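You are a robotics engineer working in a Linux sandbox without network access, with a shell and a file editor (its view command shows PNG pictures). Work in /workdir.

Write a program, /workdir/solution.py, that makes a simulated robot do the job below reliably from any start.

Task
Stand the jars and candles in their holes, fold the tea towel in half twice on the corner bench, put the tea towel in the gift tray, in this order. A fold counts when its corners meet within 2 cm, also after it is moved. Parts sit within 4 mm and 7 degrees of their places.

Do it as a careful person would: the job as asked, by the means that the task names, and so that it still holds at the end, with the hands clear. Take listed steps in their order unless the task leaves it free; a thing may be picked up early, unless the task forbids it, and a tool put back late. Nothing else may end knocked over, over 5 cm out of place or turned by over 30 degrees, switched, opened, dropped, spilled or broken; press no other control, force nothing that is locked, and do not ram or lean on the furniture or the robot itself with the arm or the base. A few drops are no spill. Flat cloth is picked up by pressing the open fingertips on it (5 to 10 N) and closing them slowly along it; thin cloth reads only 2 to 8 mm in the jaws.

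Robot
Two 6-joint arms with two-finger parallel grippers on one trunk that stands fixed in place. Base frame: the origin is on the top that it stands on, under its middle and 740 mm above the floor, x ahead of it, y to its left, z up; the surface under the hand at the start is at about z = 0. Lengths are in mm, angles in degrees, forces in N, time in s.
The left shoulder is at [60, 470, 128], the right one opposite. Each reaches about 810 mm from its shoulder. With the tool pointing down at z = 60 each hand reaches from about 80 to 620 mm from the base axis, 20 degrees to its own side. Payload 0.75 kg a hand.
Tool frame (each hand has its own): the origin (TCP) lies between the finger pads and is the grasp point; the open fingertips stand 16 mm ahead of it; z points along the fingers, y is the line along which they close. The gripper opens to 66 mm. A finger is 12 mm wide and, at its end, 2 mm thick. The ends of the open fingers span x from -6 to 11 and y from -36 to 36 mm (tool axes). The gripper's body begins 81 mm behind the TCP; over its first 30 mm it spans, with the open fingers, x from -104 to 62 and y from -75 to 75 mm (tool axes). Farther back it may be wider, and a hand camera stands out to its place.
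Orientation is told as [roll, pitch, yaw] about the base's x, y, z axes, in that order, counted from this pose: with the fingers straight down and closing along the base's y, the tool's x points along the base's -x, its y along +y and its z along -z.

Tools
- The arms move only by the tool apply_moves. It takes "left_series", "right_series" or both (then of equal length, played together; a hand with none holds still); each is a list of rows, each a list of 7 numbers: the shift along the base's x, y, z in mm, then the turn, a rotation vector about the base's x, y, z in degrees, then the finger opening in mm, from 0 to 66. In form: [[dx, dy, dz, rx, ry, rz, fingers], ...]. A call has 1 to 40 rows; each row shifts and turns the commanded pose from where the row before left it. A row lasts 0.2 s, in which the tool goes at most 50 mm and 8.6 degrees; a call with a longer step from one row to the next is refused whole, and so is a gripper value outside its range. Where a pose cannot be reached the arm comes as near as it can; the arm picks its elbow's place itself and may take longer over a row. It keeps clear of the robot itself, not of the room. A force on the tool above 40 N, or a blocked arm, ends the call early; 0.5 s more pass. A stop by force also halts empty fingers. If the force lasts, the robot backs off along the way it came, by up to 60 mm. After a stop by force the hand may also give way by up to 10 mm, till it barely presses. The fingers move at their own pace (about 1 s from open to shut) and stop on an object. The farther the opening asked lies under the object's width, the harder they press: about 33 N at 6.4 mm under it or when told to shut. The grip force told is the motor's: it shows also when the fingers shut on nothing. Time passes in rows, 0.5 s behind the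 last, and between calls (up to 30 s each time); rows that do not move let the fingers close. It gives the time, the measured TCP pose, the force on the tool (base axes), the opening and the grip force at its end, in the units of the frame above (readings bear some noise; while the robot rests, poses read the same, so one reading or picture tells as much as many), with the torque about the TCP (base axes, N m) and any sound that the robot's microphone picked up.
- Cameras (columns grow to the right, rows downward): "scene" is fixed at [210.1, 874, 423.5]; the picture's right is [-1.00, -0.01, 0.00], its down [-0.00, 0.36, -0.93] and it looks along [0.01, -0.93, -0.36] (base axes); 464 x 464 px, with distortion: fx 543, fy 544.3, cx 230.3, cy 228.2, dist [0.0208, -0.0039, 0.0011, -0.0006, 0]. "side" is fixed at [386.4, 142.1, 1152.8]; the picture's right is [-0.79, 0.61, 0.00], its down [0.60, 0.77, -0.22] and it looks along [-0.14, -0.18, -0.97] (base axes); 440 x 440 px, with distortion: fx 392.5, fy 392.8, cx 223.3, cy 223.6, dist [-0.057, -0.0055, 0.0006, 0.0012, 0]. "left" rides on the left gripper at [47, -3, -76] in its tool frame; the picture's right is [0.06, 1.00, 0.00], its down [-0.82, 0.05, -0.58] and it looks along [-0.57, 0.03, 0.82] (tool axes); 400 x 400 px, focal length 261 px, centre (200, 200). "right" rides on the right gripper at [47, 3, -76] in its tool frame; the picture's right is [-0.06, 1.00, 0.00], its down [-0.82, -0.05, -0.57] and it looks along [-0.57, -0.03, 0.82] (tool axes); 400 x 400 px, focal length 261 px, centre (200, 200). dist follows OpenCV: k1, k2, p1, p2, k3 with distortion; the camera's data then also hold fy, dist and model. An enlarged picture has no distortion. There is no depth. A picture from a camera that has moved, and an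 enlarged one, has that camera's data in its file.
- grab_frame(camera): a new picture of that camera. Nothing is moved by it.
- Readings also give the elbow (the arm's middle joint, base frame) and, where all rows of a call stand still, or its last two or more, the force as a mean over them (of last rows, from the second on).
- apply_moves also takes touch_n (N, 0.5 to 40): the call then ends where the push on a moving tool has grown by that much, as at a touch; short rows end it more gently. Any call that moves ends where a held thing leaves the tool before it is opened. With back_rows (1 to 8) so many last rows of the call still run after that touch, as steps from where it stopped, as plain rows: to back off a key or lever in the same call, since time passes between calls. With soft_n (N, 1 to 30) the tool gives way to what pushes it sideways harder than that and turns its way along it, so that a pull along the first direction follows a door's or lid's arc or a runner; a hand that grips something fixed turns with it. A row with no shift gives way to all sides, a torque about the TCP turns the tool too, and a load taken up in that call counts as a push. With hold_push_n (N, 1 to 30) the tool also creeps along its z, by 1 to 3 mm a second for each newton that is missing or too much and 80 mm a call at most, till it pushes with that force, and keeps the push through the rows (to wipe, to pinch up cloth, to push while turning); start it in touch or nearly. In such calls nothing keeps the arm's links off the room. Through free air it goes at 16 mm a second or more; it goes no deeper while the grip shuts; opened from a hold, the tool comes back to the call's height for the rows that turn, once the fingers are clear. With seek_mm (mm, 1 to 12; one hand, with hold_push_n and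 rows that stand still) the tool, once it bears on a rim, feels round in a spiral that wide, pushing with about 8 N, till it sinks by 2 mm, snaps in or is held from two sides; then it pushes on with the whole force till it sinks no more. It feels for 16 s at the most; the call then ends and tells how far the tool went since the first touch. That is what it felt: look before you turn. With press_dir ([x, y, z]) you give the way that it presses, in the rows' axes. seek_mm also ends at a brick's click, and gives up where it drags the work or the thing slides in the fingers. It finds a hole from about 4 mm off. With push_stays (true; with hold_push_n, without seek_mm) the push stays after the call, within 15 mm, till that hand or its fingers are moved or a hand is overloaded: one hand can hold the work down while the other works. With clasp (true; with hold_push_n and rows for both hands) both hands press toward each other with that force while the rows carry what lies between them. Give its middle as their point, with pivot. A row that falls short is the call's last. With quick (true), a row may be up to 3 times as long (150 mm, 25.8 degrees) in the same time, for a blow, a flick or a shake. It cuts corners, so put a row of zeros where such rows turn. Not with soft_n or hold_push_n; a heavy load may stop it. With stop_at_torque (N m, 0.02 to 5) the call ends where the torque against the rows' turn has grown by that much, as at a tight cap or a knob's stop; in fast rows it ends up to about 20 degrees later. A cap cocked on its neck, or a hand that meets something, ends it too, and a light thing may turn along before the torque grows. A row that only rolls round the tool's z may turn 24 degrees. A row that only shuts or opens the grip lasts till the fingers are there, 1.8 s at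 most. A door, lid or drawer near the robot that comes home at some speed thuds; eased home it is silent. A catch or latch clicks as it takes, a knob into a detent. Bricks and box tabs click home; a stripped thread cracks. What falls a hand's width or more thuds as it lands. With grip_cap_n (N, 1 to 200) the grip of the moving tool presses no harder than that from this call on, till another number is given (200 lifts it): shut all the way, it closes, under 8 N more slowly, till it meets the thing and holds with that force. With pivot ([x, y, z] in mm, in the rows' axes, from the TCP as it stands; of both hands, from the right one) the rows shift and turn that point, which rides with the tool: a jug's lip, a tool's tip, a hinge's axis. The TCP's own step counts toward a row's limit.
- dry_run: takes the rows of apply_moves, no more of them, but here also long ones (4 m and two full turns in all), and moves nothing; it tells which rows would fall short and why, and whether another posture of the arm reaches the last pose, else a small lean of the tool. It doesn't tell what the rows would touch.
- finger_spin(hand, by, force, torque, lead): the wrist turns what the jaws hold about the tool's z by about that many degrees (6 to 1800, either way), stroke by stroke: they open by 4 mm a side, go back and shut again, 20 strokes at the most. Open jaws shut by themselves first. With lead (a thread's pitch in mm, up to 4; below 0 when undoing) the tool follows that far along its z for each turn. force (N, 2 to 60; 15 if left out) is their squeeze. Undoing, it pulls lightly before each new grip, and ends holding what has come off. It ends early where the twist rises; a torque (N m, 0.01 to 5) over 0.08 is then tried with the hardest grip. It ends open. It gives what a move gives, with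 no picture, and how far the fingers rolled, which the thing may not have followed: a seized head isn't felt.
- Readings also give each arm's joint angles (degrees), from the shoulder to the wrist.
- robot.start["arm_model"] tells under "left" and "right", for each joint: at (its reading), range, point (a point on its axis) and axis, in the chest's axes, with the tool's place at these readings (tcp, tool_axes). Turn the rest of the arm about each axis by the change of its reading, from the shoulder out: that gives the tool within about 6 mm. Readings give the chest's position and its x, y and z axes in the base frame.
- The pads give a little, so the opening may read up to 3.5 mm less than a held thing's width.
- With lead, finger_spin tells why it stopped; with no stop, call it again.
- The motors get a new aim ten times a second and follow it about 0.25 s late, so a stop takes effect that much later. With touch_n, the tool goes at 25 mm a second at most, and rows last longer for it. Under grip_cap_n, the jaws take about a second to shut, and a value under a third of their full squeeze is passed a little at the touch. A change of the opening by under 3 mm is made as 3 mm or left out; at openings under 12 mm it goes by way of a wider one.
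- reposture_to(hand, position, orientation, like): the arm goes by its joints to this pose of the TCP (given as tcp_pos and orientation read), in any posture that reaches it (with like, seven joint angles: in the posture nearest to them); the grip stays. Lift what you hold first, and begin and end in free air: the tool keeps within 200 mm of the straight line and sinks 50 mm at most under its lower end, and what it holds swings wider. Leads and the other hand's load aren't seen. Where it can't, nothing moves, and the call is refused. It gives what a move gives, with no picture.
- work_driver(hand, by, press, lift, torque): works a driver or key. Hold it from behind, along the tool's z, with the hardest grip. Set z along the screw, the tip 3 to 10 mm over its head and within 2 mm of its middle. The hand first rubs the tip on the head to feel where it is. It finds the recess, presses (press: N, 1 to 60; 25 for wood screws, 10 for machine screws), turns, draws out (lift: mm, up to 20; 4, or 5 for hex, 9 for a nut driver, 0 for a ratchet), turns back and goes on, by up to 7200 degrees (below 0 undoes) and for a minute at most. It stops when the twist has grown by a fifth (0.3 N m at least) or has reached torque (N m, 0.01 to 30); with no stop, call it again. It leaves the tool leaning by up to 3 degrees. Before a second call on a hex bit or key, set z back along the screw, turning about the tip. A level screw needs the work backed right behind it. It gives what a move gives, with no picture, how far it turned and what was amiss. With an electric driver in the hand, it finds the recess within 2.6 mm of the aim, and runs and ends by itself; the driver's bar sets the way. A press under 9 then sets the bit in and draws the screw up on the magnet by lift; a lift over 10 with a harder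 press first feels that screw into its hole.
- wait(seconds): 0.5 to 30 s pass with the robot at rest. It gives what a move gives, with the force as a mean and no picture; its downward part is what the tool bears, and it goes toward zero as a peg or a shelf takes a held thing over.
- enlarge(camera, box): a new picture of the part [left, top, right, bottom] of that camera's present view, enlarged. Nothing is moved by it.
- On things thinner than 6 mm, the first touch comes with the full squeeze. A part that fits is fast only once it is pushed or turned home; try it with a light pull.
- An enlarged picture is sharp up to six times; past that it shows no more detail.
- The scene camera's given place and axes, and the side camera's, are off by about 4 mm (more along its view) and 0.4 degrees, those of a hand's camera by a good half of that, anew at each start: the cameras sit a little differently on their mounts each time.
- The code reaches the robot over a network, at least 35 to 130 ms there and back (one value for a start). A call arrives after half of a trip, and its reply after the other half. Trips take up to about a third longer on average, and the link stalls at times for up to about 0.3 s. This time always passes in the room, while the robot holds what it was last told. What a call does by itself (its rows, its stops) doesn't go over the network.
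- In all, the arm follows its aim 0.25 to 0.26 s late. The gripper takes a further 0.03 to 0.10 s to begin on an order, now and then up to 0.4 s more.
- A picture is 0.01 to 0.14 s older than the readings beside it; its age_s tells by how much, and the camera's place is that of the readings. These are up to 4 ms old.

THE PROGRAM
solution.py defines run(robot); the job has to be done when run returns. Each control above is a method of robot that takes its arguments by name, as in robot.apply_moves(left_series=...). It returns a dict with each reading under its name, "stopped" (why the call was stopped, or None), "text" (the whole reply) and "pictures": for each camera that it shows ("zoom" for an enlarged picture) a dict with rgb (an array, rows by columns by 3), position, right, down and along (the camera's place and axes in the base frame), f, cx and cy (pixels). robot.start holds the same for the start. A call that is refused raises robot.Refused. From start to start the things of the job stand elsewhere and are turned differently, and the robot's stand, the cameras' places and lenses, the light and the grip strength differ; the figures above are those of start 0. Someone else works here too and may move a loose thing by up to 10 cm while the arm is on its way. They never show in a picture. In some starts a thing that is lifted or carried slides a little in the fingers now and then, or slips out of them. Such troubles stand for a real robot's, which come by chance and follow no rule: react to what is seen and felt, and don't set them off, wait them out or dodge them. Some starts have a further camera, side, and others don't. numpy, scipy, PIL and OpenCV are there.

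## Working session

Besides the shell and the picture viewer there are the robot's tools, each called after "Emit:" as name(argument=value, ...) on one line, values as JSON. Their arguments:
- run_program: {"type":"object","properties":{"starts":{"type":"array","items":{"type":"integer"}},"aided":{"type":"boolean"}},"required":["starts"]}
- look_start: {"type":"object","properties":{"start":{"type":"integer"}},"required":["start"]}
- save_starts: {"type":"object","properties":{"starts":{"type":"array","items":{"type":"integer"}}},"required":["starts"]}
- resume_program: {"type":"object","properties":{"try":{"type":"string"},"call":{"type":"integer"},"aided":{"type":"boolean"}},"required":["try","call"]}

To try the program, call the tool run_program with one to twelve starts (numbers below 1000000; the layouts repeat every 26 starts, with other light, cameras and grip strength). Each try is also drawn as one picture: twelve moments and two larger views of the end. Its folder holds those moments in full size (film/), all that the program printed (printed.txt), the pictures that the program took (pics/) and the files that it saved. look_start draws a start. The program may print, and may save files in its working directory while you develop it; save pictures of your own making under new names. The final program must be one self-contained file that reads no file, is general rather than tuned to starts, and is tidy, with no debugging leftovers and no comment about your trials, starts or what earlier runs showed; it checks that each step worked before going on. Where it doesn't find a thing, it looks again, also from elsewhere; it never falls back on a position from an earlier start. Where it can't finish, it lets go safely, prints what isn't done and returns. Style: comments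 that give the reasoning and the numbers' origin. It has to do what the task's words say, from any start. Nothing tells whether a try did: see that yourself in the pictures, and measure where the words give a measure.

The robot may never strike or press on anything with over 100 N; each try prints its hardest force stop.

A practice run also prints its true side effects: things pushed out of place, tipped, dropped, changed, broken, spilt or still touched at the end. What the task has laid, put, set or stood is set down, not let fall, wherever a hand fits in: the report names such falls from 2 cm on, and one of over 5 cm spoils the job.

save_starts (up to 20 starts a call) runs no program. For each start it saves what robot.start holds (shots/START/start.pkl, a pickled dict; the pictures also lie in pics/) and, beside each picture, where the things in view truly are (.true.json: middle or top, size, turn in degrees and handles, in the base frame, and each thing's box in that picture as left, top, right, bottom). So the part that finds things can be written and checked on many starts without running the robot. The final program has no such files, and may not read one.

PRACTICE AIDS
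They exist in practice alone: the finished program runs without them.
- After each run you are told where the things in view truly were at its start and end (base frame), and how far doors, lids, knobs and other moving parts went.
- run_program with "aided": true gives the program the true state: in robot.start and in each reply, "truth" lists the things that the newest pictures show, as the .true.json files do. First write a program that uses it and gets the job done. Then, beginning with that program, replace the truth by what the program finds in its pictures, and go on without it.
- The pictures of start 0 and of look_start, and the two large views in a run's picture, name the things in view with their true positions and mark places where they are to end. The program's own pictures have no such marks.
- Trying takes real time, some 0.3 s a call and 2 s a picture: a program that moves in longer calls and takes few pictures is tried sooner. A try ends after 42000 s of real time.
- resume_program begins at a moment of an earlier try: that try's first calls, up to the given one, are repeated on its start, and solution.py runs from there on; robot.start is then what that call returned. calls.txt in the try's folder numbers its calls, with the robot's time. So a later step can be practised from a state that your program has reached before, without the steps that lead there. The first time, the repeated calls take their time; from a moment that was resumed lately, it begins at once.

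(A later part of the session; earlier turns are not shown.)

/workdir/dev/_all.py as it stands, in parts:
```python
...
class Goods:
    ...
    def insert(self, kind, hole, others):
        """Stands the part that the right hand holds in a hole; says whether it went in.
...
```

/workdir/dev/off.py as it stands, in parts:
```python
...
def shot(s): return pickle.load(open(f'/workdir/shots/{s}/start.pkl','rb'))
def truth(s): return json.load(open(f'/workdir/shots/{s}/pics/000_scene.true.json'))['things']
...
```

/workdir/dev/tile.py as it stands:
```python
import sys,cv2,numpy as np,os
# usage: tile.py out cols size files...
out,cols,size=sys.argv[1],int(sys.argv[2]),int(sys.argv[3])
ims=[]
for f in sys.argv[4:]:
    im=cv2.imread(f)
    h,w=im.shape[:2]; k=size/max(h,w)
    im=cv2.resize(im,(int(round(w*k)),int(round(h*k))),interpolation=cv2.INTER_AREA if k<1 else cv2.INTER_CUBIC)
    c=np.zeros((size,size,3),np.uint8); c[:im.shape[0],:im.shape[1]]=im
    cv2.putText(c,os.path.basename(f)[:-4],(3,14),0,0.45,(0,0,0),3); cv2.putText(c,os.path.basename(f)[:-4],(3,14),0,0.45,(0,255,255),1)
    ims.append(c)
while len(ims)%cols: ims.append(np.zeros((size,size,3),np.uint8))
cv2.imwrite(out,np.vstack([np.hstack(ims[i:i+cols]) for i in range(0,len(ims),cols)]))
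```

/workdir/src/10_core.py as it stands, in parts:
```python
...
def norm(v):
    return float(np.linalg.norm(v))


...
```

```bash
cd /workdir; cat exp/common.py; cat exp/f3.py exp/f4.py exp/f5.py exp/f6.py; cat dev/devlib.py dev/off.py dev/build.py; cat dev/z.sh dev/v.sh dev/sel.sh dev/plan.py
```

```text
def setup(robot,cal=None):
    global SPY,S,b,e,L,R
    S=SPY=Spy(robot); b=Body(S); L,R=b.arm[LEFT],b.arm[RIGHT]
    if cal is None:
        e=Eyes(b); survey_arms(b,e); save_cal(); return
    st=pickle.load(open('/workdir/shots/0/start.pkl','rb'))
    e=Eyes.__new__(Eyes); e.body,e.robot=b,S; e.survey=Survey(b); _f=type('F',(),{'start':st}); e.room=Eyes(Body(_f)).room
    e.mount,e.tint,e.survey.covariance,tp,terms=pickle.load(open(f'/workdir/runs/{cal}/cal.pkl','rb'))[:5]
    e.survey.tray=Tray(tp); S.start=dict(S.start); S.start['pictures']={h:st['pictures'][h] for h in HANDS}
    for h in HANDS: b.arm[h].bias.terms=terms[h]
    save_cal()
def save_cal():
    pickle.dump((e.mount,e.tint,e.survey.covariance,e.tray.pose,{h:b.arm[h].bias.terms for h in HANDS}),open(f'cal.pkl','wb'))
def best_grip(hand,p,close_dir,sgns=(90,-90)):
    best=None
    for sgn in sgns:
        for lean in range(-40,41,5):
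            yaw=close_dir+sgn; A=tool_axes(yaw,lean); q=vec(p[:2],0)-16*A[:,2]
            m=min(joint_margin(hand,q,A),joint_margin(hand,q+60*UP,A))
            sc=min(m,4)*20-abs(lean)-abs(joints(hand,q,A)[5])*.05
            if best is None or sc>best[0]: best=(sc,A,m,yaw,lean)
    return best[1]
TIP=vec(3.7,0,16)
def tip(h):
    p,A=b.arm[h].pose; return p+A@TIP
def at_tip(p,A,z=0): return vec(p[:2],z)-A@TIP,A
def xpinch(goals,op=50,push=8,steps=16,hover=45,z=0,lift=30,height=100,press=4):
    hs=list(goals)
    b.travel({h:at_tip(p,A,z+hover) for h,(p,A) in goals.items()},opening=op,height=height)
    b.follow({h:[at_tip(p,A,z+16)] for h,(p,A) in goals.items()},speed=100,rest=1)
    b.follow({h:[at_tip(p,A,z-1)] for h,(p,A) in goals.items()},speed=40,rest=1)
    for h in hs:
        a=b.arm[h]; t1=tip(h); roll=lambda:np.degrees(a.axes[2,1]); r0=roll()
        b.fingers([h],[op]*press,hold_push_n=push); t0=tip(h); r1=roll()
        st=b.fingers([h],list(np.linspace(op,0,steps+1)[1:]),hold_push_n=push)
        if st: b.fingers([h],[0,0])
        m='pinch %s aim %s down %s press %s shut %s roll %.1f %.1f %.1f'%(h[0],goals[h][0][:2],t1,t0,tip(h),r0,r1,roll()); print(m,a.opening,a.grip,st and 'stop')
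    if lift:
        b.shift({h:(0,0,lift+20) for h in hs},rows=3); print('  lifted',[(int(tip(h)[2]),b.arm[h].opening,b.arm[h].grip) for h in hs])
def carry(h,p,yaw,lean=0):
    # tip at p; tilts outward as little as the reach needs
    out=heading(p-SHOULDER[h])
    for t in range(0,91,3):
        A=turn(-t*toward(out+90))@tool_axes(yaw,lean); q=p-A@TIP
        if joint_margin(h,q,A)>3: return q,A
    print('unreachable',h,p); return q,A
def pair(keys,y0,hw,yaw=0):
    return {h:[carry(h,vec(x,y0+SIDE[h]*hw,z),yaw,lean) for x,z,lean in keys] for h in HANDS}
def stretch(limit=4,n=12):
    for i in range(n):
        b.shift({LEFT:(0,3,0),RIGHT:(0,-3,0)},rows=1); t=(R.force[1]-L.force[1])/2
        if t>5+limit: break
    print('stretch %.0f tension %.1f'%(norm(tip(LEFT)-tip(RIGHT)),t),L.opening,R.opening); return norm(tip(LEFT)-tip(RIGHT))
OFF=vec(-2,2,0)
def keep(pic):
    pickle.dump(dict(hand=pic.hand,lens=(pic.lens.place,pic.lens.axes,pic.lens.focal,pic.lens.centre),tool=pic.tool,opening=b.arm[pic.hand].opening,tint=pic.tint,truth=S.truth),open(f'k{S.np:03d}.pkl','wb')); return pic
_look=Eyes.look
Eyes.look=lambda self,*a,**k: keep(_look(self,*a,**k))
def view(h,eye,target,roll=0,**k):
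    b.travel({h:view_pose(h,vec(eye),vec(target),roll)},opening=66); return e.look(h,**k)
def stripe_y(pic,x,near):
    plan=Plan((x-20,near-35),(x+20,near+35),1.0); red=plan.draw(pic.lens,(pic.yellow<-.4)&pic.free,2).mean(1)
    return (red*plan.xy[:,0,1]).sum()/red.sum()
def jaws(h):
    return keep(e.picture(h,S.enlarge(camera=h,box=[130,70,270,210])['pictures']['zoom']))
def snap(at=(300,50,0),half=260,park=True,msg=''):
    if park: b.travel({h:(vec(250,SIDE[h]*400,280),tool_axes(0)) for h in HANDS},opening=66,height=100)
    S.zoomat('side',at,half); return S.towel(msg)
def down(goals,op,hover=45,z=0,height=100):
    b.travel({h:at_tip(p,A,z+hover) for h,(p,A) in goals.items()},opening=op,height=height)
    b.follow({h:[at_tip(p,A,z+16)] for h,(p,A) in goals.items()},speed=100,rest=1)
    b.follow({h:[at_tip(p,A,z-1)] for h,(p,A) in goals.items()},speed=40,rest=1,bearing=True)
def up(hs,by=60):
    b.shift({h:(0,0,by+20) for h in hs},rows=4)
def wipe(h,p,by,A,op=40,push=6,step=8):
    down({h:(p,A)},op); b.fingers([h],[op]*3,hold_push_n=push); t0=tip(h)
    st=b.shift({h:by},rows=int(norm(by)/step)+1,hold_push_n=push); print('wipe',t0,tip(h),b.arm[h].force,st); up([h])
def pinch2(goals,op=44,push=8,steps=16,lift=30):
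    hs=list(goals); down(goals,op)
    b.fingers(hs,[op]*4,hold_push_n=push); t0={h:tip(h) for h in hs}
    st=b.fingers(hs,list(np.linspace(op,0,steps+1)[1:]),hold_push_n=push)
    if st: b.fingers(hs,[0,0])
    t1={h:tip(h) for h in hs}
    b.shift({h:(0,0,lift+20) for h in hs},rows=3)
    for h in hs: print('pinch',h[0],'aim',goals[h][0][:2],'press',t0[h],'shut',t1[h],'up',tip(h),b.arm[h].opening,st and 'stop')
def unpinch(hs,op=44,push=5,steps=10):
    b.fingers(hs,[0]*3,hold_push_n=push)
    b.fingers(hs,list(np.linspace(0,op,steps+1)[1:])+[op],hold_push_n=push); print('unpinch',[tip(h) for h in hs]); up(hs)
def inset(C,i,u,v):
    # point u along the long edge and v along the short edge from corner i
    return vec((C[i]+u*unit(C[i^1]-C[i])+v*unit(C[3-i]-C[i]))[:2],0)-OFF
def duo(mid,angle,hw,lean,roll=0):
    # hands either side of mid; angle = direction in which the closing line points (0: along x); roll tips the fingers that way
    out={}
    for h in HANDS:
        A=turn(-roll*toward(angle+90))@tool_axes(angle-90*SIDE[h],lean); p=vec(mid)+SIDE[h]*hw*toward(angle+90); out[h]=(p-A@TIP,A)
        if joint_margin(h,*out[h])<0: print('reach',h,p,joint_margin(h,*out[h]))
    return out
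def duopath(keys,hw,lean,**k):
    P=[duo(m,a,hw,lean,r) for m,a,r in keys]; return b.follow({h:[p[h] for p in P] for h in HANDS},**k)
def gaps():
    C=S.corners(); print('gaps',[int(norm(C[i]-C[j])) for i,j in((0,1),(3,2),(0,3),(1,2),(0,2),(1,3))])
def corners(): S.grab_frame(camera='side'); return S.corners()
def pull_apart(mid,ang,half,by,push=4,op=60):
    P=duo(mid,ang,half,5); down({h:(P[h][0]+P[h][1]@TIP,P[h][1]) for h in HANDS},op,height=45); b.fingers(HANDS,[op]*2,hold_push_n=push)
    d=toward(ang+90); b.shift({h:SIDE[h]*by*d for h in HANDS},rows=int(by/5),hold_push_n=push); f=(R.force-L.force)@d/2; s=norm(tip(LEFT)-tip(RIGHT))-2*half; up(HANDS,30); return round(f,1),round(s)
def drag2(P0,P1,lean=20,push=4,op=40):
    a0=heading(P0[LEFT]-P0[RIGHT])-90; down({h:(P0[h],tool_axes(a0-90*SIDE[h],lean)) for h in HANDS},op); b.fingers(HANDS,[op]*2,hold_push_n=push)
    n=int(max(norm(P1[h]-P0[h]) for h in HANDS)/10)+1; da=wrap(heading(P1[LEFT]-P1[RIGHT])-90-a0)
    b.apply({h:[vec((P1[h]-P0[h])/n,0,0,da/n,op).tolist()]*n for h in HANDS},hold_push_n=push); up(HANDS)
def drag_axes(h,pts):
    best=None
    for yaw in range(0,360,15):
        for lean in (0,10,20,30):
            A=tool_axes(yaw,lean); m=min(joint_margin(h,*at_tip(p,A,z)) for p in pts for z in (0,60))
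            sc=20*min(m-3,0)-.5*lean-.1*abs(wrap(yaw-heading(pts[0]-SHOULDER[h])))
            if best is None or sc>best[0]: best=(sc,A)
    return best[1]
def drags(D,push=4,op=0,step=14):
    # D: hand -> list of points
    A={h:drag_axes(h,D[h]) for h in D}; hs=list(D)
    for h in hs: down({h:(D[h][0],A[h])},op,height=130)
    b.fingers(hs,[op]*2,hold_push_n=push)
    for k in range(1,len(D[hs[0]])):
        d={h:vec((D[h][k]-tip(h))[:2],0) for h in hs}; st=b.shift(d,rows=int(max(norm(v) for v in d.values())/step)+1,hold_push_n=push)
    print('drag',[(tip(h),b.arm[h].force) for h in hs],st); up(hs,80)
CLOSE=[40,36,32,28,24,20,16,12,0]
def ridge(P,lean=15,op=44,push=8):
    a=heading(P[LEFT]-P[RIGHT])-90; down({h:(P[h],tool_axes(a-90*SIDE[h],lean)) for h in HANDS},op); b.fingers(HANDS,[op]*3,hold_push_n=push)
    st=b.fingers(HANDS,[o for o in range(op-4,11,-4)]+[0],hold_push_n=push)
    if st: b.fingers(HANDS,[0,0])
    print('ridge',L.opening,R.opening,st and st[:20]); return (P[LEFT]+P[RIGHT])/2,a,norm(P[LEFT]-P[RIGHT])/2
def duo2(mid,angle,hw,roll=0,least=15):
    for lean in range(least,80,3):
        out={}
        for h in HANDS:
            A=turn(-roll*toward(angle+90))@tool_axes(angle-90*SIDE[h],lean); p=vec(mid)+SIDE[h]*hw*toward(angle+90); out[h]=(p-A@TIP,A)
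        if min(joint_margin(h,*out[h]) for h in HANDS)>2: return out
    print('reach',mid); return out
def duogo(keys,hw,least=15,**k):
    P=[duo2(m,a,hw,r,least) for m,a,r in keys]; return b.follow({h:[p[h] for p in P] for h in HANDS},**k)
def slide(h,anchor,out,op0=28,op1=16,push=6,dz=2.0):
    # anchor finger at `anchor`, the other one op0 further in (against `out`)
    A=best_grip(h,anchor,heading(out)); mid=anchor-out*(op0/2+1)-OFF; C=corners(); ax=np.cross(UP,out); tilt=lambda o:np.degrees(dz/(o+2))
    down({h:(mid,turn(ax*tilt(op0))@A)},op0,height=50,z=2); b.fingers([h],[op0]*3,hold_push_n=push)
    ops=list(range(op0-4,op1-1,-4))
    st=b.apply({h:[vec(out*2,ax*(tilt(o)-tilt(o+4)),o).tolist() for o in ops]+[[0]*6+[op1]]},hold_push_n=push)
    b.move(h,b.arm[h].place+40*UP); C2=corners()
    print('slide',h[0],dz,push,op0,op1,'out',int(heading(out)),'moved',np.round((C2-C)@out),st or ''); gaps()
def flat(v): return vec(v[:2],0)
def align1(dzs,push=6,tol=6):
    for dz in dzs:
        C=corners(); opts=[]
        for t,u,t2,u2,h in ((0,1,3,2,LEFT),(3,2,0,1,RIGHT)):
            side=unit(flat(C[u]-C[u2])); free=np.cross(side,UP)*SIDE[h]
            opts+=[((C[u]-C[t])@n,h,flat(C[u]),n,o) for n,o in ((side,free),(free,side))]
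        g,h,c,n,o=max(opts,key=lambda x:x[0])
        if g<tol: break
        st=int(np.clip(4*round((g-2)/4),4,12)); slide(h,c-30*o-n*max(3,g-16),n,16+st,16,push,dz)
def hold(mid,ang,hw,who,roll=0):
    # who: hand -> (end +-1 along ang, yaw flip, lean); roll about the line, fingers tipped toward ang+90; each hand rolls as reach needs
    out={}
    for h,(end,flip,lean) in who.items():
        p=vec(mid)+end*hw*toward(ang)
        for dr in sorted(range(-60,61,3),key=abs):
            A=turn((roll+dr)*toward(ang))@tool_axes(ang+flip,lean); out[h]=(p-A@TIP,A)
            if joint_margin(h,*out[h])>2: break
        if dr: print('roll',h[0],roll+dr,end=' ')
    c=clearance(out)
    if c<15: print('clear',int(c),end=' ')
    return out
def holdgo(keys,hw,who,**k):
    P=[hold(m,a,hw,who,r) for m,a,r in keys]; return b.follow({h:[p[h] for p in P] for h in HANDS},**k)
def ridge2(mid,ang,hw,who,op=44,push=8,z=2):
    P=hold(vec(mid[:2],z+60),ang,hw,who)
    b.travel({h:(P[h][0]+vec(0,SIDE[h]*130,40),P[h][1]) for h in HANDS},opening=op,height=100); b.follow({h:[P[h]] for h in HANDS})
    holdgo([(vec(mid[:2],z+16),ang,0)],hw,who,speed=100); holdgo([(vec(mid[:2],z-1),ang,0)],hw,who,speed=40,bearing=True)
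    b.fingers(HANDS,[op]*3,hold_push_n=push); st=b.fingers(HANDS,[o for o in range(op-4,11,-4)]+[0],hold_push_n=push)
    if st: b.fingers(HANDS,[0,0])
    print('ridge',L.opening,R.opening,st and st[:20])
def fold2(ye=75,bias=3,x=None):
    C=corners(); l,r=flat(C[0]+C[1])/2,flat(C[2]+C[3])/2; n=unit(l-r); d=np.cross(n,UP); hw=72; who={LEFT:(1,0,2),RIGHT:(-1,0,23)}
    mid=(l+r)/2-OFF-(22+hw)*d+bias*n; a=heading(d); ridge2(mid,a,hw,who); x=x or mid[0]
    holdgo([(mid+50*UP,a,0),((x,mid[1],110),0,0),((x,ye,155),0,0),((x,ye+15,155),0,0)],hw,who,speed=100,rest=4); S.towel()
    holdgo([((x,ye+s,z),0,r) for s,z,r in ((24,123,0),(0,100,0),(-52,55,0),(-90,27,5),(-113,16,10))],hw,who,speed=80,rest=2)
    b.fingers(HANDS,[28]); b.follow({h:[(b.arm[h].place+vec(0,-10,60),b.arm[h].axes)] for h in HANDS},speed=100)
    b.follow({h:[(b.arm[h].place+vec(0,SIDE[h]*150,60),b.arm[h].axes)] for h in HANDS})
def trial(h,p,close,op,push,lean=0,yaw=None,still=0,step=4,lift=20,cam='scene'):
    # one pinch; still=+-1: the finger on that side of `close` stays put
    yaw=close-90*SIDE[h] if yaw is None else yaw; A=tool_axes(yaw,lean); down({h:(flat(p)-OFF,A)},op,z=2,height=70)
    b.fingers([h],[op]*3,hold_push_n=push); ops=[op]+list(range(op-step,11,-step))+[0]
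    st=b.apply({h:[vec(still*toward(close)*(o0-o)/2,0,0,0,o).tolist() for o0,o in zip(ops,ops[1:])]},hold_push_n=push)
    if st: b.fingers([h],[0,0])
    o=b.arm[h].opening; b.move(h,b.arm[h].place+lift*UP); print('trial',h[0],'op',op,'push',push,'lean',lean,'still',still,'->',o,b.arm[h].opening,st and st[:15])
    S.zoomat(cam,tip(h),60); b.move(h,b.arm[h].place-(lift-6)*UP); b.fingers([h],[40]); b.move(h,b.arm[h].place+50*UP)
def scoop_pose(h,p,into,elev,op,sign=None):
    # lower fingertip's outer edge at p, fingers pointing along `into` and down by elev
    best=None
    for s in ((1,-1) if sign is None else (sign,)):
        z=np.cos(np.radians(elev))*into-np.sin(np.radians(elev))*UP; x=s*np.cross(UP,into); y=np.cross(z,x); A=np.c_[x,y,z]
        q=vec(p)-A@vec(TIP[0],-np.sign(y[2])*(op/2+2),16); m=joint_margin(h,q,A)
        if best is None or m>best[0]: best=(m,q,A)
    if best[0]<0: print('scoop reach',best[0])
    return best[1:]
def scoop(h,edge,into,elev=45,op=24,depth=22,push=3,anchor=None,lift=45,cam='scene',back=12):
    p=flat(edge)-OFF-back*into; P=lambda z:scoop_pose(h,p+z*UP,into,elev,op); hs=[h]
    if anchor is not None:
        o=OTHER[h]; down({o:(flat(anchor),drag_axes(o,[anchor]))},0,z=2); b.fingers([o],[0]*3,hold_push_n=4)
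    b.travel({h:P(40)},opening=op,height=80); b.follow({h:[P(12)]},speed=100); b.follow({h:[P(-1)]},speed=40,bearing=True)
    b.fingers([h],[op]*3,hold_push_n=push,press_dir=[0,0,-1]); t0=tip(h)
    b.shift({h:(back+depth)*into},rows=8,hold_push_n=push,press_dir=[0,0,-1]); t1=tip(h); S.zoomat(cam,p+20*into,60)
    # shut about the lower finger
    y=b.arm[h].axes[:,1]; y=y*np.sign(y[2]); b.apply({h:[vec(-y*op/4,0,0,0,op/2).tolist(),vec(-y*op/4+3*UP,0,0,0,0).tolist(),[0]*7]},bearing=True)
    o1=b.arm[h].opening
    if anchor is not None: up([OTHER[h]],40)
    b.move(h,b.arm[h].place+lift*UP); print('scoop',elev,'push',push,t0,t1,'->',o1,b.arm[h].opening); S.zoomat(cam,tip(h),60)
    b.move(h,b.arm[h].place-(lift-8)*UP); b.fingers([h],[30]); b.move(h,b.arm[h].place-40*into+10*UP); b.move(h,b.arm[h].place+50*UP)
def sweep2(edge,ang,hw,who,into,op=40,ins=22,push=6,dz=1.5):
    # both hands: outer finger sweeps the edge up against the inner one. edge = middle point on the edge
    mid=flat(edge)-OFF+into*(ins-op/2); r=np.degrees(dz/op)*np.sign(into@toward(ang+90))
    P=hold(mid+60*UP,ang,hw,who); b.travel({h:(P[h][0]+vec(0,SIDE[h]*130,40),P[h][1]) for h in who},opening=op,height=100); b.follow({h:[P[h]] for h in who})
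    holdgo([(mid+18*UP,ang,r)],hw,who,speed=100); holdgo([(mid+1*UP,ang,r)],hw,who,speed=40,bearing=True)
    hs=list(who); b.fingers(hs,[op]*3,hold_push_n=push); ops=[op]+list(range(op-4,11,-4))+[0]
    st=b.apply({h:[vec(into*(o0-o)/2,0,0,0,o).tolist() for o0,o in zip(ops,ops[1:])] for h in hs},hold_push_n=push)
    if st: b.fingers(hs,[0,0])
    print('sweep',[(b.arm[h].opening,tip(h)) for h in hs],st and st[:20])
< truncated lines 227-244 >
...P); hd=heading(-d); A=spade(hd,45,0); low=vec(TIP[0],-np.sign(A[2,1])*(op/2+2),16)
    g=p0-OFF+along*n0-depth*d; P=lambda back,zz:(g+back*d+zz*UP-A@low,A)
    b.travel({h:P(55,50)},opening=op,height=100); b.follow({h:[P(55,12)]},speed=100); b.follow({h:[P(55,-1)]},speed=40,bearing=True)
    b.fingers([h],[op]*2,hold_push_n=2,press_dir=[0,0,-1]); b.shift({h:flat(P(0,0)[0]-b.arm[h].place)},rows=8,hold_push_n=2,press_dir=[0,0,-1]); z(g)
    y=A[:,1]*np.sign(A[2,1]); b.follow({h:[(g+5*UP-A@low,A)]},speed=60,rest=0)
    b.apply({h:[vec(-y*op/8,0,0,0,op*k/4).tolist() for k in (3,2,1,0)]+[[0]*7]}); print('scoop',b.arm[h].opening,tip(h)); z(g)
    c=corners()[1]; ct=b.arm[h].axes.T@(c-OFF-b.arm[h].place); print('corner in tool',ct); ct=vec(TIP[0]-along,0,8)
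    n=unit(p1-p0); m=(p0+p1)/2-OFF; r=norm(p1-p0)/2; path=[]
    sg=np.sign(np.cross(A[:,2],-A[:,0])[2])
    for t in np.linspace(0,1,9)[1:]:
        B=spade(hd+59*t,45,sg*180*t); q=m+(-np.cos(np.pi*t)*r+over*t)*n+(.95*r*np.sin(np.pi*t)+12+8*t)*UP; path.append((q-B@ct,B))
        if joint_margin(h,*path[-1])<0: print('margin',t,joints(h,*path[-1]))
    b.follow({h:path[:4]},speed=100); z(m+50*UP); b.follow({h:path[4:]},speed=100); z(m+50*UP); S.towel()
    b.fingers([h],[24]); B=path[-1][1]; f=unit(flat(B[:,2])); b.follow({h:[(b.arm[h].place-35*f+8*UP,B),(b.arm[h].place-45*f+70*UP,B)]},speed=60); z(m+50*UP)
def flap2(p0,p1,K0,d,u=25,depth=18,op=30,over=0,z=None,h=LEFT,zs=-1):
    n0=np.cross(d,UP); s=unit(K0-p0); f=np.cross(UP,s); h0=heading(f); h1=heading(n0); g=p0-OFF+u*s
    side=min((90,-90),key=lambda k:abs(wrap((h0+h1)/2+k-heading(g-SHOULDER[h]))))
    up45=(f+UP)/2**.5; P=lambda a,zz,o=op:hold1(h,g+a*f+zz*UP+up45*(o/2+2),f,-45,h0+side)
    b.travel({h:P(-15,50)},opening=op,height=100); b.follow({h:[P(-15,zs+13)]},speed=100); b.follow({h:[P(-15,zs)]},speed=40,bearing=True)
    b.fingers([h],[op]*2,hold_push_n=2,press_dir=[0,0,-1]); b.shift({h:flat(P(depth,0)[0]-b.arm[h].place)},rows=6,hold_push_n=2,press_dir=[0,0,-1]); z(g)
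    b.follow({h:[P(depth,zs+4)]},speed=60,rest=0,bearing=True)
    b.apply({h:[vec(-up45*op/6,0,0,0,op*k/3).tolist() for k in (2,1,0)]+[[0]*7]},bearing=True); print('scoop',b.arm[h].opening,tip(h)); z(g)
    a=flat(tip(h)); e_=p1-OFF-u*d+(over-depth)*n0; m=(a+e_)/2; r=(e_-a)/2; path=[]
    for t in np.linspace(0,1,9)[1:]:
        hd=h0+wrap(h1-h0)*t; path.append(hold1(h,m-np.cos(np.pi*t)*r+(.9*norm(r)*np.sin(np.pi*t)+5+9*t)*UP,toward(hd),-45+75*t,hd+side))
    b.follow({h:path[:4]},speed=100); z(m+50*UP); b.follow({h:path[4:]},speed=100); z(m+50*UP); S.towel()
    b.fingers([h],[24]); B=path[-1][1]; b.follow({h:[hold1(h,e_+25*n0+16*UP,n0,20,h1+side),hold1(h,e_+35*n0+70*UP,n0,0,h1+side)]},speed=60); z(m+50*UP)
def page(p0,p1,K0,d,u=25,op=50,z=None,h=LEFT,zt=24,elev=45):
    s=unit(K0-p0); f=np.cross(UP,s); n=unit(p1-p0); hd=heading(f+n); g=p0-OFF+u*s; f=toward(hd)
    side=min((90,-90),key=lambda k:abs(wrap(hd+k-heading(g-SHOULDER[h]))))
    def P(q,zz,el=elev):
        upv=np.sin(np.radians(el))*f+np.cos(np.radians(el))*UP; return hold1(h,q+zz*UP+upv*(op/2+2),f,el-90,hd+side)
    b.travel({h:P(g-15*f,50)},opening=op,height=100); b.follow({h:[P(g-15*f,12)]},speed=100); b.follow({h:[P(g-15*f,1)]},speed=40,bearing=True)
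    a=p0-OFF; L_=norm(p1-p0)
    b.follow({h:[P(g+10*f,1),P(a+40*n,zt+6),P(a+65*n,zt+6)]},speed=60,bearing=True); z(g+30*n)
    for k,zz in ((.55,zt),(.7,zt-3),(.85,zt-6),(1.12,zt-8)):
        b.follow({h:[P(a+k*L_*n,zz)]},speed=70); z((p0+p1)/2+20*UP)
    b.move(h,b.arm[h].place+60*UP)
def run(robot):
    setup(robot,'010_start2')
    C=corners(); near,far=flat(C[0]),flat(C[3]); n=unit(far-near); d=np.cross(UP,n); hw=83; who={LEFT:(1,0,0),RIGHT:(-1,0,0)}; a=heading(d); print(C,n,d)
    sweep2(near-(14+hw)*d,a,hw,who,n); z=lambda p:S.zoomat('scene',p,100); z(tip(LEFT)+20*UP)
    m=(near+far)/2-(14+hw)*d-OFF
    for s,zz,r in ((-90,45,-10),(-45,85,-5),(0,100,0),(45,88,10),(85,52,20),(108,14,30)):
        holdgo([(m+s*n+zz*UP,a,r)],hw,who,speed=100)
        if s in (-45,0,45,108): z(m+90*d+50*UP); S.towel()
    b.fingers(HANDS,[30]); holdgo([(m+135*n+16*UP,a,30),(m+150*n+70*UP,a,0)],hw,who,speed=60); z(m+90*d+50*UP); gaps(); snap(m+40*n,170)
def run(robot):
    setup(robot,'010_start2')
    C=corners(); p0,p1=flat(C[1]),flat(C[0]+C[2]+C[3])/3; z=lambda p:S.zoomat('scene',p,100)
    page(p0,p1,vec(415,-60,0),unit(vec(.12,1,0)),z=z); gaps(); snap((380,50,0),170)
def slide(h,anchor,out,op0=28,op1=16,push=6,dz=2.0,z=2,k=2):
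    A=best_grip(h,anchor,heading(out)); mid=anchor-out*(op0/2+1)-OFF; C=corners(); ax=np.cross(UP,out); tilt=lambda o:np.degrees(dz/(o+2))
    down({h:(mid,turn(ax*tilt(op0))@A)},op0,height=50,z=z); b.fingers([h],[op0]*3,hold_push_n=push); S.zoomat('scene',anchor,70)
    ops=list(range(op0-4,op1-1,-4))
    st=b.apply({h:[vec(out*k,ax*(tilt(o)-tilt(o+4)),o).tolist() for o in ops]+[[0]*6+[op1]]},hold_push_n=push); S.zoomat('scene',anchor,70)
    b.move(h,b.arm[h].place+40*UP); C2=corners()
    print('slide',h[0],dz,push,op0,op1,'out',int(heading(out)),'moved',np.round((C2-C)@out),st or ''); S.towel()
def run(robot):
    setup(robot,'010_start2'); n=unit(vec(1,-.12,0)); d=np.cross(UP,n)
    C=corners(); slide(LEFT,flat(C[1])+28*n-25*d,n,40,20,dz=1.5,z=7)
    C=corners(); slide(LEFT,flat(C[1])+16*d-30*n,d,32,16,dz=1.5,z=7)
    C=corners(); slide(LEFT,flat(C[1])+14*n-25*d,n,28,16,dz=1.5,z=7)
    gaps(); snap((380,50,0),170)
def stow(edge,into,length,bay,back,z,h=RIGHT,ins=30,op=30,elev=55):
    side=min((90,-90),key=lambda k:abs(wrap(heading(into)+k-heading(edge-SHOULDER[h])+20)))
    def P(q,zz,r=0,t=back):
        for lean in (0,10,20,30,40):
            A=turn(r*np.cross(UP,t))@tool_axes(heading(t)+side,lean*np.sign(toward(heading(t)+side)@(q-SHOULDER[h]))); out=(flat(q)+zz*UP-A@TIP,A)
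            if joint_margin(h,*out)>2: break
        return out
    an=edge+150*into-30*np.cross(into,UP); down({LEFT:(an,tool_axes(-60,20))},0,z=7); b.fingers([LEFT],[0]*3,hold_push_n=4)
    g=edge-OFF; upv=np.sin(np.radians(elev))*into+np.cos(np.radians(elev))*UP; Q=lambda a,zz:P(g+a*into+flat(upv)*(op/2+2),zz+upv[2]*(op/2+2),elev-90,into)
    b.travel({h:Q(-15,50)},opening=op,height=100); b.follow({h:[Q(-15,12)]},speed=100); b.follow({h:[Q(-15,-1)]},speed=40,bearing=True)
    b.fingers([h],[op]*2,hold_push_n=3,press_dir=[0,0,-1]); b.shift({h:(ins+15)*into},rows=8,hold_push_n=3,press_dir=[0,0,-1]); S.zoomat('side',tip(h),90)
    b.follow({h:[Q(ins,4)]},speed=60,rest=0,bearing=True)
    b.apply({h:[vec(-upv*op/6,0,0,0,op*k/3).tolist() for k in (2,1,0)]+[[0]*7]},bearing=True); print('scoop',R.opening,tip(h)); up([LEFT],60); b.park([LEFT]); z(tip(h))
    hang=length-ins; p=flat(tip(h))
    b.follow({h:[P(p+15*into,35,-30,into),P(p+.5*hang*into,.8*hang,-15,into),P(p+.8*hang*into,hang+15,0,into),P(p+.8*hang*into,hang+70,0,into)]},speed=100); z(tip(h)-hang/2*UP); S.towel(); print(R.opening)
    end=flat(bay)-OFF+back*(length/2)
    b.follow({h:[P(end-15*back,hang+70)]},speed=150,rest=4); S.towel()
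    for s,zz,r in ((.15,1.05,0),(.3,.85,-10),(.6,.55,-20),(.85,.25,-30),(1,.08,-30)):
        b.follow({h:[P(end-s*hang*back,6+zz*hang,r)]},speed=90)
        if s in (.3,.85): z(bay); S.towel()
    b.fingers([h],[24]); b.follow({h:[P(end-(hang+12)*back,32,-30),P(end-(hang+35)*back,90,-20)]},speed=60); z(bay); gaps(); snap(bay,190)
def run(robot):
    setup(robot,'010_start2'); n=unit(vec(1,-.12,0)); d=np.cross(UP,n); C=corners(); gaps(); z=lambda p:S.zoomat('scene',p,120)
    c=flat(C[2]+C[3])/2; stow(c-195*d-72*n,d,195,vec(262,-320,0),toward(106),z)
# development wrapper: logs calls, truth and pictures
import pickle, json, cv2, numpy as np, time, os
np.set_printoptions(precision=1,suppress=True,linewidth=200)
class Spy:
    def __init__(s,robot,savepics=False):
        s._r=robot; s.start=robot.start; s.Refused=robot.Refused; s.truth=robot.start.get('truth'); s.n=0; s.np=0
        s.f=open('log.txt','w',buffering=1); s.clock=robot.start.get('clock',0); s.last=robot.start; s.savepics=savepics; s.tag=''
    def log(s,*a): print(*a,file=s.f)
    def __getattr__(s,name):
        fn=getattr(s._r,name)
        def call(**kw):
            s.n+=1
            try: r=fn(**kw)
            except s.Refused as e:
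                s.log(f'#{s.n} {name} REFUSED {e}'); raise
            s.truth=r.get('truth',s.truth)
            if 'clock' in r:
                s.clock=r['clock']; s.last=r
                with open('moves.pkl','ab') as f: pickle.dump((name,kw,{k:v for k,v in r.items() if k not in('pictures','text','truth')}),f)
                o={k:(len(v) if k.endswith('series') else v) for k,v in kw.items()}
                hs=[h for h in('left','right') if h+'_series' in kw] or ['left','right']
                s.log(f'#{s.n} t={s.clock} {name[:5]}',' '.join(f'{k[:6]}={v}' for k,v in o.items()),' | '.join(f"{h[0]} {r[h+'_tcp_pos']} {r[h+'_orientation']} F{r[h+'_wrist_force']} o{r[h+'_opening']} g{r[h+'_grasp_force']}" for h in hs))
                extra=[l for l in r['text'].split('\n') if not l.startswith(('clock','left_','right_','chest','left joints','right joints'))]
                if extra: s.log('   TEXT',extra)
            if r.get('pictures'):
                s.np+=1; p=list(r['pictures'].values())[0]
                s.log(f'#{s.n} pic {s.np} {kw} {s.tag}')
                pickle.dump(dict(pic={k:v for k,v in p.items() if k!='rgb'},kw=kw,tag=s.tag,call=s.n,last={k:v for k,v in s.last.items() if k not in('pictures','text','truth','arm_model')},truth=s.truth),open(f'p{s.np:03d}.pkl','wb'))
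                cv2.imwrite(f'p{s.np:03d}.png',p['rgb'][:,:,::-1])
            return r
        return call
    def thing(s,name): return [t for t in s.truth if t['name']==name]
    def corners(s): return np.array(s.thing('tea towel')[0]['own_corners'])
    def towel(s,msg=''):
        t=s.thing('tea towel')[0]; m=f"   towel {msg} {[[int(v) for v in c] for c in t['own_corners']]} open {t['lies_open']} top {t['top_z']} "+str({k:v for k,v in t.items() if k not in('name','own_corners','lies_open','top_z','corners','box','centre')} or '')
        s.log(m); print(m); return t
    def zoomat(s,cam,p,half):
        c=s.start['pictures'].get(cam) if cam in('scene','side') else None
        if c is None:
            c=s.grab_frame(camera=cam)['pictures'][cam]
            if cam in ('scene','side'): s.start['pictures'][cam]=c
        q=np.array([c['right'],c['down'],c['along']])@(np.array(p)-c['position']); u=c['f']*q[:2]/q[2]+[c['cx'],c['cy']]; r=c['f']*half/q[2]
        W=c['rgb'].shape[0]; r=min(r,W/2-1); u=np.clip(u,r,W-r)
        return s.enlarge(camera=cam,box=[int(v) for v in(u[0]-r,u[1]-r,u[0]+r,u[1]+r)])
import sys,pickle,glob,json; sys.path.insert(0,'/workdir/dev')
import numpy as np
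_src=''.join(open(p).read() for p in sorted(glob.glob('/workdir/src/*.py')))
exec(compile(_src,'/workdir/dev/_all.py','exec')); open('/workdir/dev/_all.py','w').write(_src)
np.set_printoptions(precision=2,suppress=True,linewidth=200)
def ori2R(o): return Rotation.from_euler('xyz',o,degrees=True).as_matrix()@FINGERS_DOWN
def rawpic(h,p,last,rgb=None,tint=None):
    ax=Rotation.from_matrix(np.array([p['right'],p['down'],p['along']]).T).as_matrix()
    return Picture(h,p['rgb'] if rgb is None else rgb,Lens(vec(p['position']),ax,p['f'],vec(p['cx'],p['cy'])),(vec(last[h+'_tcp_pos']),ori2R(last[h+'_orientation'])),last[h+'_opening'],tint)
def shot(s): return pickle.load(open(f'/workdir/shots/{s}/start.pkl','rb'))
def truth(s): return json.load(open(f'/workdir/shots/{s}/pics/000_scene.true.json'))['things']
class FakeRobot:
    def __init__(s,start): s.start=start
def mkeyes(st):
    b=Body(FakeRobot(shot(st%26) if isinstance(st,int) else st)); return b,Eyes(b)
def kept(run,n):
    d=pickle.load(open(f'/workdir/runs/{run}/k{n:03d}.pkl','rb')); rgb=cv2.imread(f'/workdir/runs/{run}/p{n:03d}.png')[:,:,::-1]
    p=Picture(d['hand'],rgb,Lens(*d['lens']),d['tool'],d['opening'],d['tint']); p.truth=d['truth']; return p
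def towel_truth(p): return np.array([t for t in p.truth if t['name']=='tea towel'][0]['own_corners'])
def plan_rgb(p,plan,z=2): return np.clip(plan.draw(p.lens,p.rgb,z),0,255).astype(np.uint8)[:,:,::-1].copy()
def moves(run):
    f=open(f'/workdir/runs/{run}/moves.pkl','rb'); o=[]
    while True:
        try: o.append(pickle.load(f))
        except EOFError: return o
def jac(h,q):
    fr,el,wr,tcp=links(h,q); s=-SIDE[h]
    ax=[s*fr[0][:,2],fr[1][:,1],fr[2][:,1],s*fr[3][:,2],fr[4][:,1],s*fr[5][:,2]]; pv=[SHOULDER[h]]*2+[el]+[wr]*3
    return np.array([vec(np.cross(a,tcp-p)/1000,a) for a,p in zip(ax,pv)]).T
import sys,glob
# build.py [exp.py]: concatenates src parts (+ an experiment / the dev wrapper) into solution.py
parts=sorted(glob.glob('/workdir/src/*.py'))
txt=''.join(open(p).read() for p in parts)
for a in sys.argv[1:]:
    txt+="\n\nimport sys; sys.path.insert(0,'/workdir/dev')\nfrom devlib import *\n"+open(a).read()
open('/workdir/solution.py','w').write(txt)
compile(txt,'solution.py','exec')
#!/bin/bash
# z.sh cols size [pattern] : montage of the newest run's zoomed pictures
d=$(ls -d /workdir/runs/* | tail -1); tail -1 $d/calls.txt; grep -h TEXT $d/log.txt | grep -v "stops so far: [0-9]*, the hardest at [0-9]* N'\]" | cut -c1-200 | head -4
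python3 /workdir/dev/tile.py /workdir/viz/a.png ${1:-3} ${2:-420} $(grep " pic " $d/log.txt | grep -E "${3:-box}" | awk '{printf "'$d'/p%03d.png\n",$3}')
#!/bin/bash
# v.sh cols size [glob]: montage of the newest run's pictures
d=$(ls -d /workdir/runs/* | tail -1); echo $d
python3 /workdir/dev/tile.py /workdir/viz/a.png ${1:-3} ${2:-400} $d/${3:-p[0-9]*.png}
tail -1 $d/calls.txt; grep -h TEXT $d/log.txt | cut -c1-220 | tail -5
#!/bin/bash
# sel.sh run pattern first count cols size : montage of pictures whose log line matches
d=/workdir/runs/$1; f=$(grep " pic " $d/log.txt | grep -E "$2" | awk '{printf "'$d'/p%03d.png\n",$3}' | tail -n +$3 | head -$4); python3 /workdir/dev/tile.py /workdir/viz/a.png ${5:-4} ${6:-350} $f
# plan.py out run:pic ... : side/scene pictures warped to a plan view (x up, y left) with a 50 mm grid
import sys,pickle,cv2,numpy as np
def plan(run,n,x0=40,x1=580,y0=-200,y1=300,st=1.0,z=1):
    d=pickle.load(open(f'/workdir/runs/{run}/p{n:03d}.pkl','rb')); p=d['pic']; im=cv2.imread(f'/workdir/runs/{run}/p{n:03d}.png')
    X,Y=np.meshgrid(np.arange(x1,x0,-st),np.arange(y1,y0,-st),indexing='ij'); P=np.dstack([X,Y,np.full(X.shape,z)])-p['position']
    q=P@np.array([p['right'],p['down'],p['along']]).T; u=(p['f']*q[...,:2]/q[...,2:]+[p['cx'],p['cy']]).astype(np.float32)
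    o=cv2.remap(im,u[...,0],u[...,1],cv2.INTER_CUBIC)
    for x in range(100,x1,100):
        for y in range(-100,y1,100): cv2.drawMarker(o,(int((y1-y)/st),int((x1-x)/st)),(255,0,0),cv2.MARKER_CROSS,7,1)
    cv2.putText(o,f'{run}:{n}',(4,14),0,.45,(255,0,0),1); return o
if __name__=='__main__':
    ims=[plan(a.split(':')[0],int(a.split(':')[1])) for a in sys.argv[1:]]
    cv2.imwrite('/workdir/viz/a.png',np.hstack(ims))
```

```bash
cd /workdir; cat > dev/t40.py <<'E'
import sys; sys.path.insert(0,'/workdir/dev')
from off import *
ims=[]
for s in range(26):
    st=shot(s); T=[t for t in truth(s) if t['name']=='tea towel'][0]; C=np.array(T['own_corners'])
    print(s,'side' in st['pictures'],np.round(C).astype(int).tolist(),T['lies_open'],T['top_z'], [int(norm(C[i]-C[j])) for i,j in((0,1),(3,2),(0,3),(1,2))])
E
python3 dev/t40.py; ls runs | tail -5; du -sh runs
```

```text
0 True [[387, 120, 2], [318, -9, 1], [394, -110, 1], [404, 79, 1]] 0.24 74.0 [146, 189, 44, 126]
1 True [[453, 91, 2], [379, -39, 2], [410, -142, 1], [511, 25, 1]] 0.23 75.0 [149, 195, 87, 107]
2 True [[338, 142, 2], [279, 7, 2], [370, -80, 1], [404, 107, 1]] 0.23 70.0 [147, 190, 74, 125]
3 True [[412, 101, 2], [337, -28, 1], [403, -121, 7], [478, 27, 1]] 0.24 70.0 [149, 166, 99, 114]
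4 True [[418, 100, 2], [356, -30, 1], [433, -119, 1], [487, 58, 1]] 0.24 70.0 [144, 185, 80, 117]
5 True [[382, 89, 2], [315, -38, 1], [377, -139, 25], [457, 47, 1]] 0.22 72.0 [143, 203, 85, 120]
6 True [[426, 79, 2], [348, -48, 1], [391, -160, 1], [483, 32, 1]] 0.22 74.0 [149, 212, 73, 119]
7 True [[483, 220, 1], [398, 104, 1], [431, -8, 1], [537, 188, 2]] 0.19 74.0 [143, 222, 62, 116]
8 True [[468, 96, 1], [390, -26, 1], [424, -153, 1], [524, 47, 1]] 0.25 86.0 [144, 223, 74, 131]
9 True [[411, 55, 1], [348, -68, 1], [418, -162, 1], [480, 22, 1]] 0.23 72.0 [138, 194, 76, 117]
10 True [[440, 201, 1], [372, 74, 3], [413, -22, 1], [511, 130, 22]] 0.18 69.0 [144, 182, 102, 104]
11 True [[461, 158, 1], [396, 45, 1], [433, -62, 1], [525, 94, 2]] 0.21 67.0 [130, 181, 90, 113]
12 True [[326, 149, 2], [259, 16, 1], [331, -81, 25], [404, 91, 4]] 0.22 75.0 [148, 188, 97, 123]
13 True [[420, 90, 2], [337, -25, 2], [377, -139, 11], [476, 23, 1]] 0.24 78.0 [141, 190, 87, 121]
14 True [[371, 125, 2], [305, -1, 1], [381, -108, 7], [449, 67, 6]] 0.21 75.0 [142, 187, 97, 131]
15 True [[440, 14, 2], [373, -111, 1], [432, -214, 1], [514, -32, 1]] 0.22 79.0 [141, 199, 87, 118]
16 True [[411, 95, 2], [327, -15, 1], [387, -140, 25], [457, 54, 1]] 0.22 83.0 [138, 207, 61, 140]
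17 True [[457, -2, 1], [385, -119, 1], [444, -226, 25], [543, -23, 4]] 0.23 77.0 [137, 226, 88, 124]
18 True [[437, 71, 2], [368, -59, 1], [444, -160, 1], [454, 29, 1]] 0.24 74.0 [147, 189, 45, 126]
19 True [[448, 119, 1], [377, -6, 1], [421, -116, 7], [485, 68, 2]] 0.21 73.0 [143, 194, 63, 118]
20 True [[401, 87, 2], [331, -36, 1], [391, -148, 1], [469, 39, 1]] 0.23 81.0 [141, 202, 83, 127]
21 True [[501, 56, 2], [413, -67, 1], [435, -168, 1], [551, -5, 1]] 0.24 71.0 [151, 200, 78, 103]
22 True [[387, 120, 2], [318, -9, 1], [394, -110, 1], [404, 79, 1]] 0.24 74.0 [146, 189, 44, 126]
23 True [[470, 111, 2], [389, -17, 2], [438, -114, 1], [508, 51, 1]] 0.21 67.0 [151, 179, 71, 108]
24 True [[370, 144, 2], [300, 11, 1], [355, -52, 1], [417, 96, 1]] 0.22 74.0 [150, 160, 67, 83]
25 True [[505, 115, 2], [416, 3, 2], [432, -110, 24], [556, 55, 2]] 0.22 66.0 [143, 207, 78, 116]
069_start2
070_start2
071_start2
072_start2
073_start2
1.2G	runs
```

```bash
cd /workdir; for r in 043 044 045 046; do echo $r; cat runs/${r}_start2/printed.txt | cut -c1-200 | head -24; done; python3 dev/tile.py viz/a.png 5 300 $(for r in 043 044 045 046; do grep " pic " runs/${r}_start2/log.txt | grep box | awk '{printf "runs/'$r'_start2/p%03d.png\n",$3}'; done | head -15)
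```

```text
043
   towel  [[338, 142, 2], [279, 7, 2], [370, -80, 1], [404, 107, 1]] open 0.23 top 70.0 
drag [(array([395.4, 163.5,   0.2]), array([-6.6,  2.5,  6.3]))] None
   towel  [[402, 180, 2], [279, 8, 2], [368, -83, 1], [451, 98, 1]] open 0.28 top 74.0 
drag [(array([471.2, 173.7,   0. ]), array([-7.4,  3.7,  5.8])), (array([130.7, -68.1,   1.9]), array([3.6, 5.4, 6.8]))] None
   towel  [[470, 195, 2], [245, 77, 2], [114, -82, 1], [446, -15, 1]] open 0.55 top 40.0 
044
drag [(array([473.7, 169.4,  -0.3]), array([-7. ,  3.5,  6. ])), (array([464.2, -71.6,   3.6]), array([ 5.9, 10.3,  8.6]))] None
   towel  [[504, 169, 4], [245, 77, 2], [145, -97, 1], [488, -89, 1]] open 0.71 top 33.0 
045
drag [(array([102.5, 187.1,   1.3]), array([ 2.9, -6.5,  6.4]))] None
   towel  [[460, 195, 5], [92, 198, 2], [127, -72, 2], [436, -58, 1]] open 0.89 top 22.0 
046
ridge 3.1 2.6 None
   towel  [[134, 190, 260], [100, 184, 33], [115, -89, 25], [127, -69, 264]] open 0.09 top 339.0 
   towel  [[428, 187, 1], [186, 179, 1], [185, -97, 1], [445, -66, 1]] open 0.71 top 25.0 
   towel  [[445, 188, 1], [189, 177, 1], [193, -100, 1], [463, -67, 3]] open 0.73 top 22.0 
```

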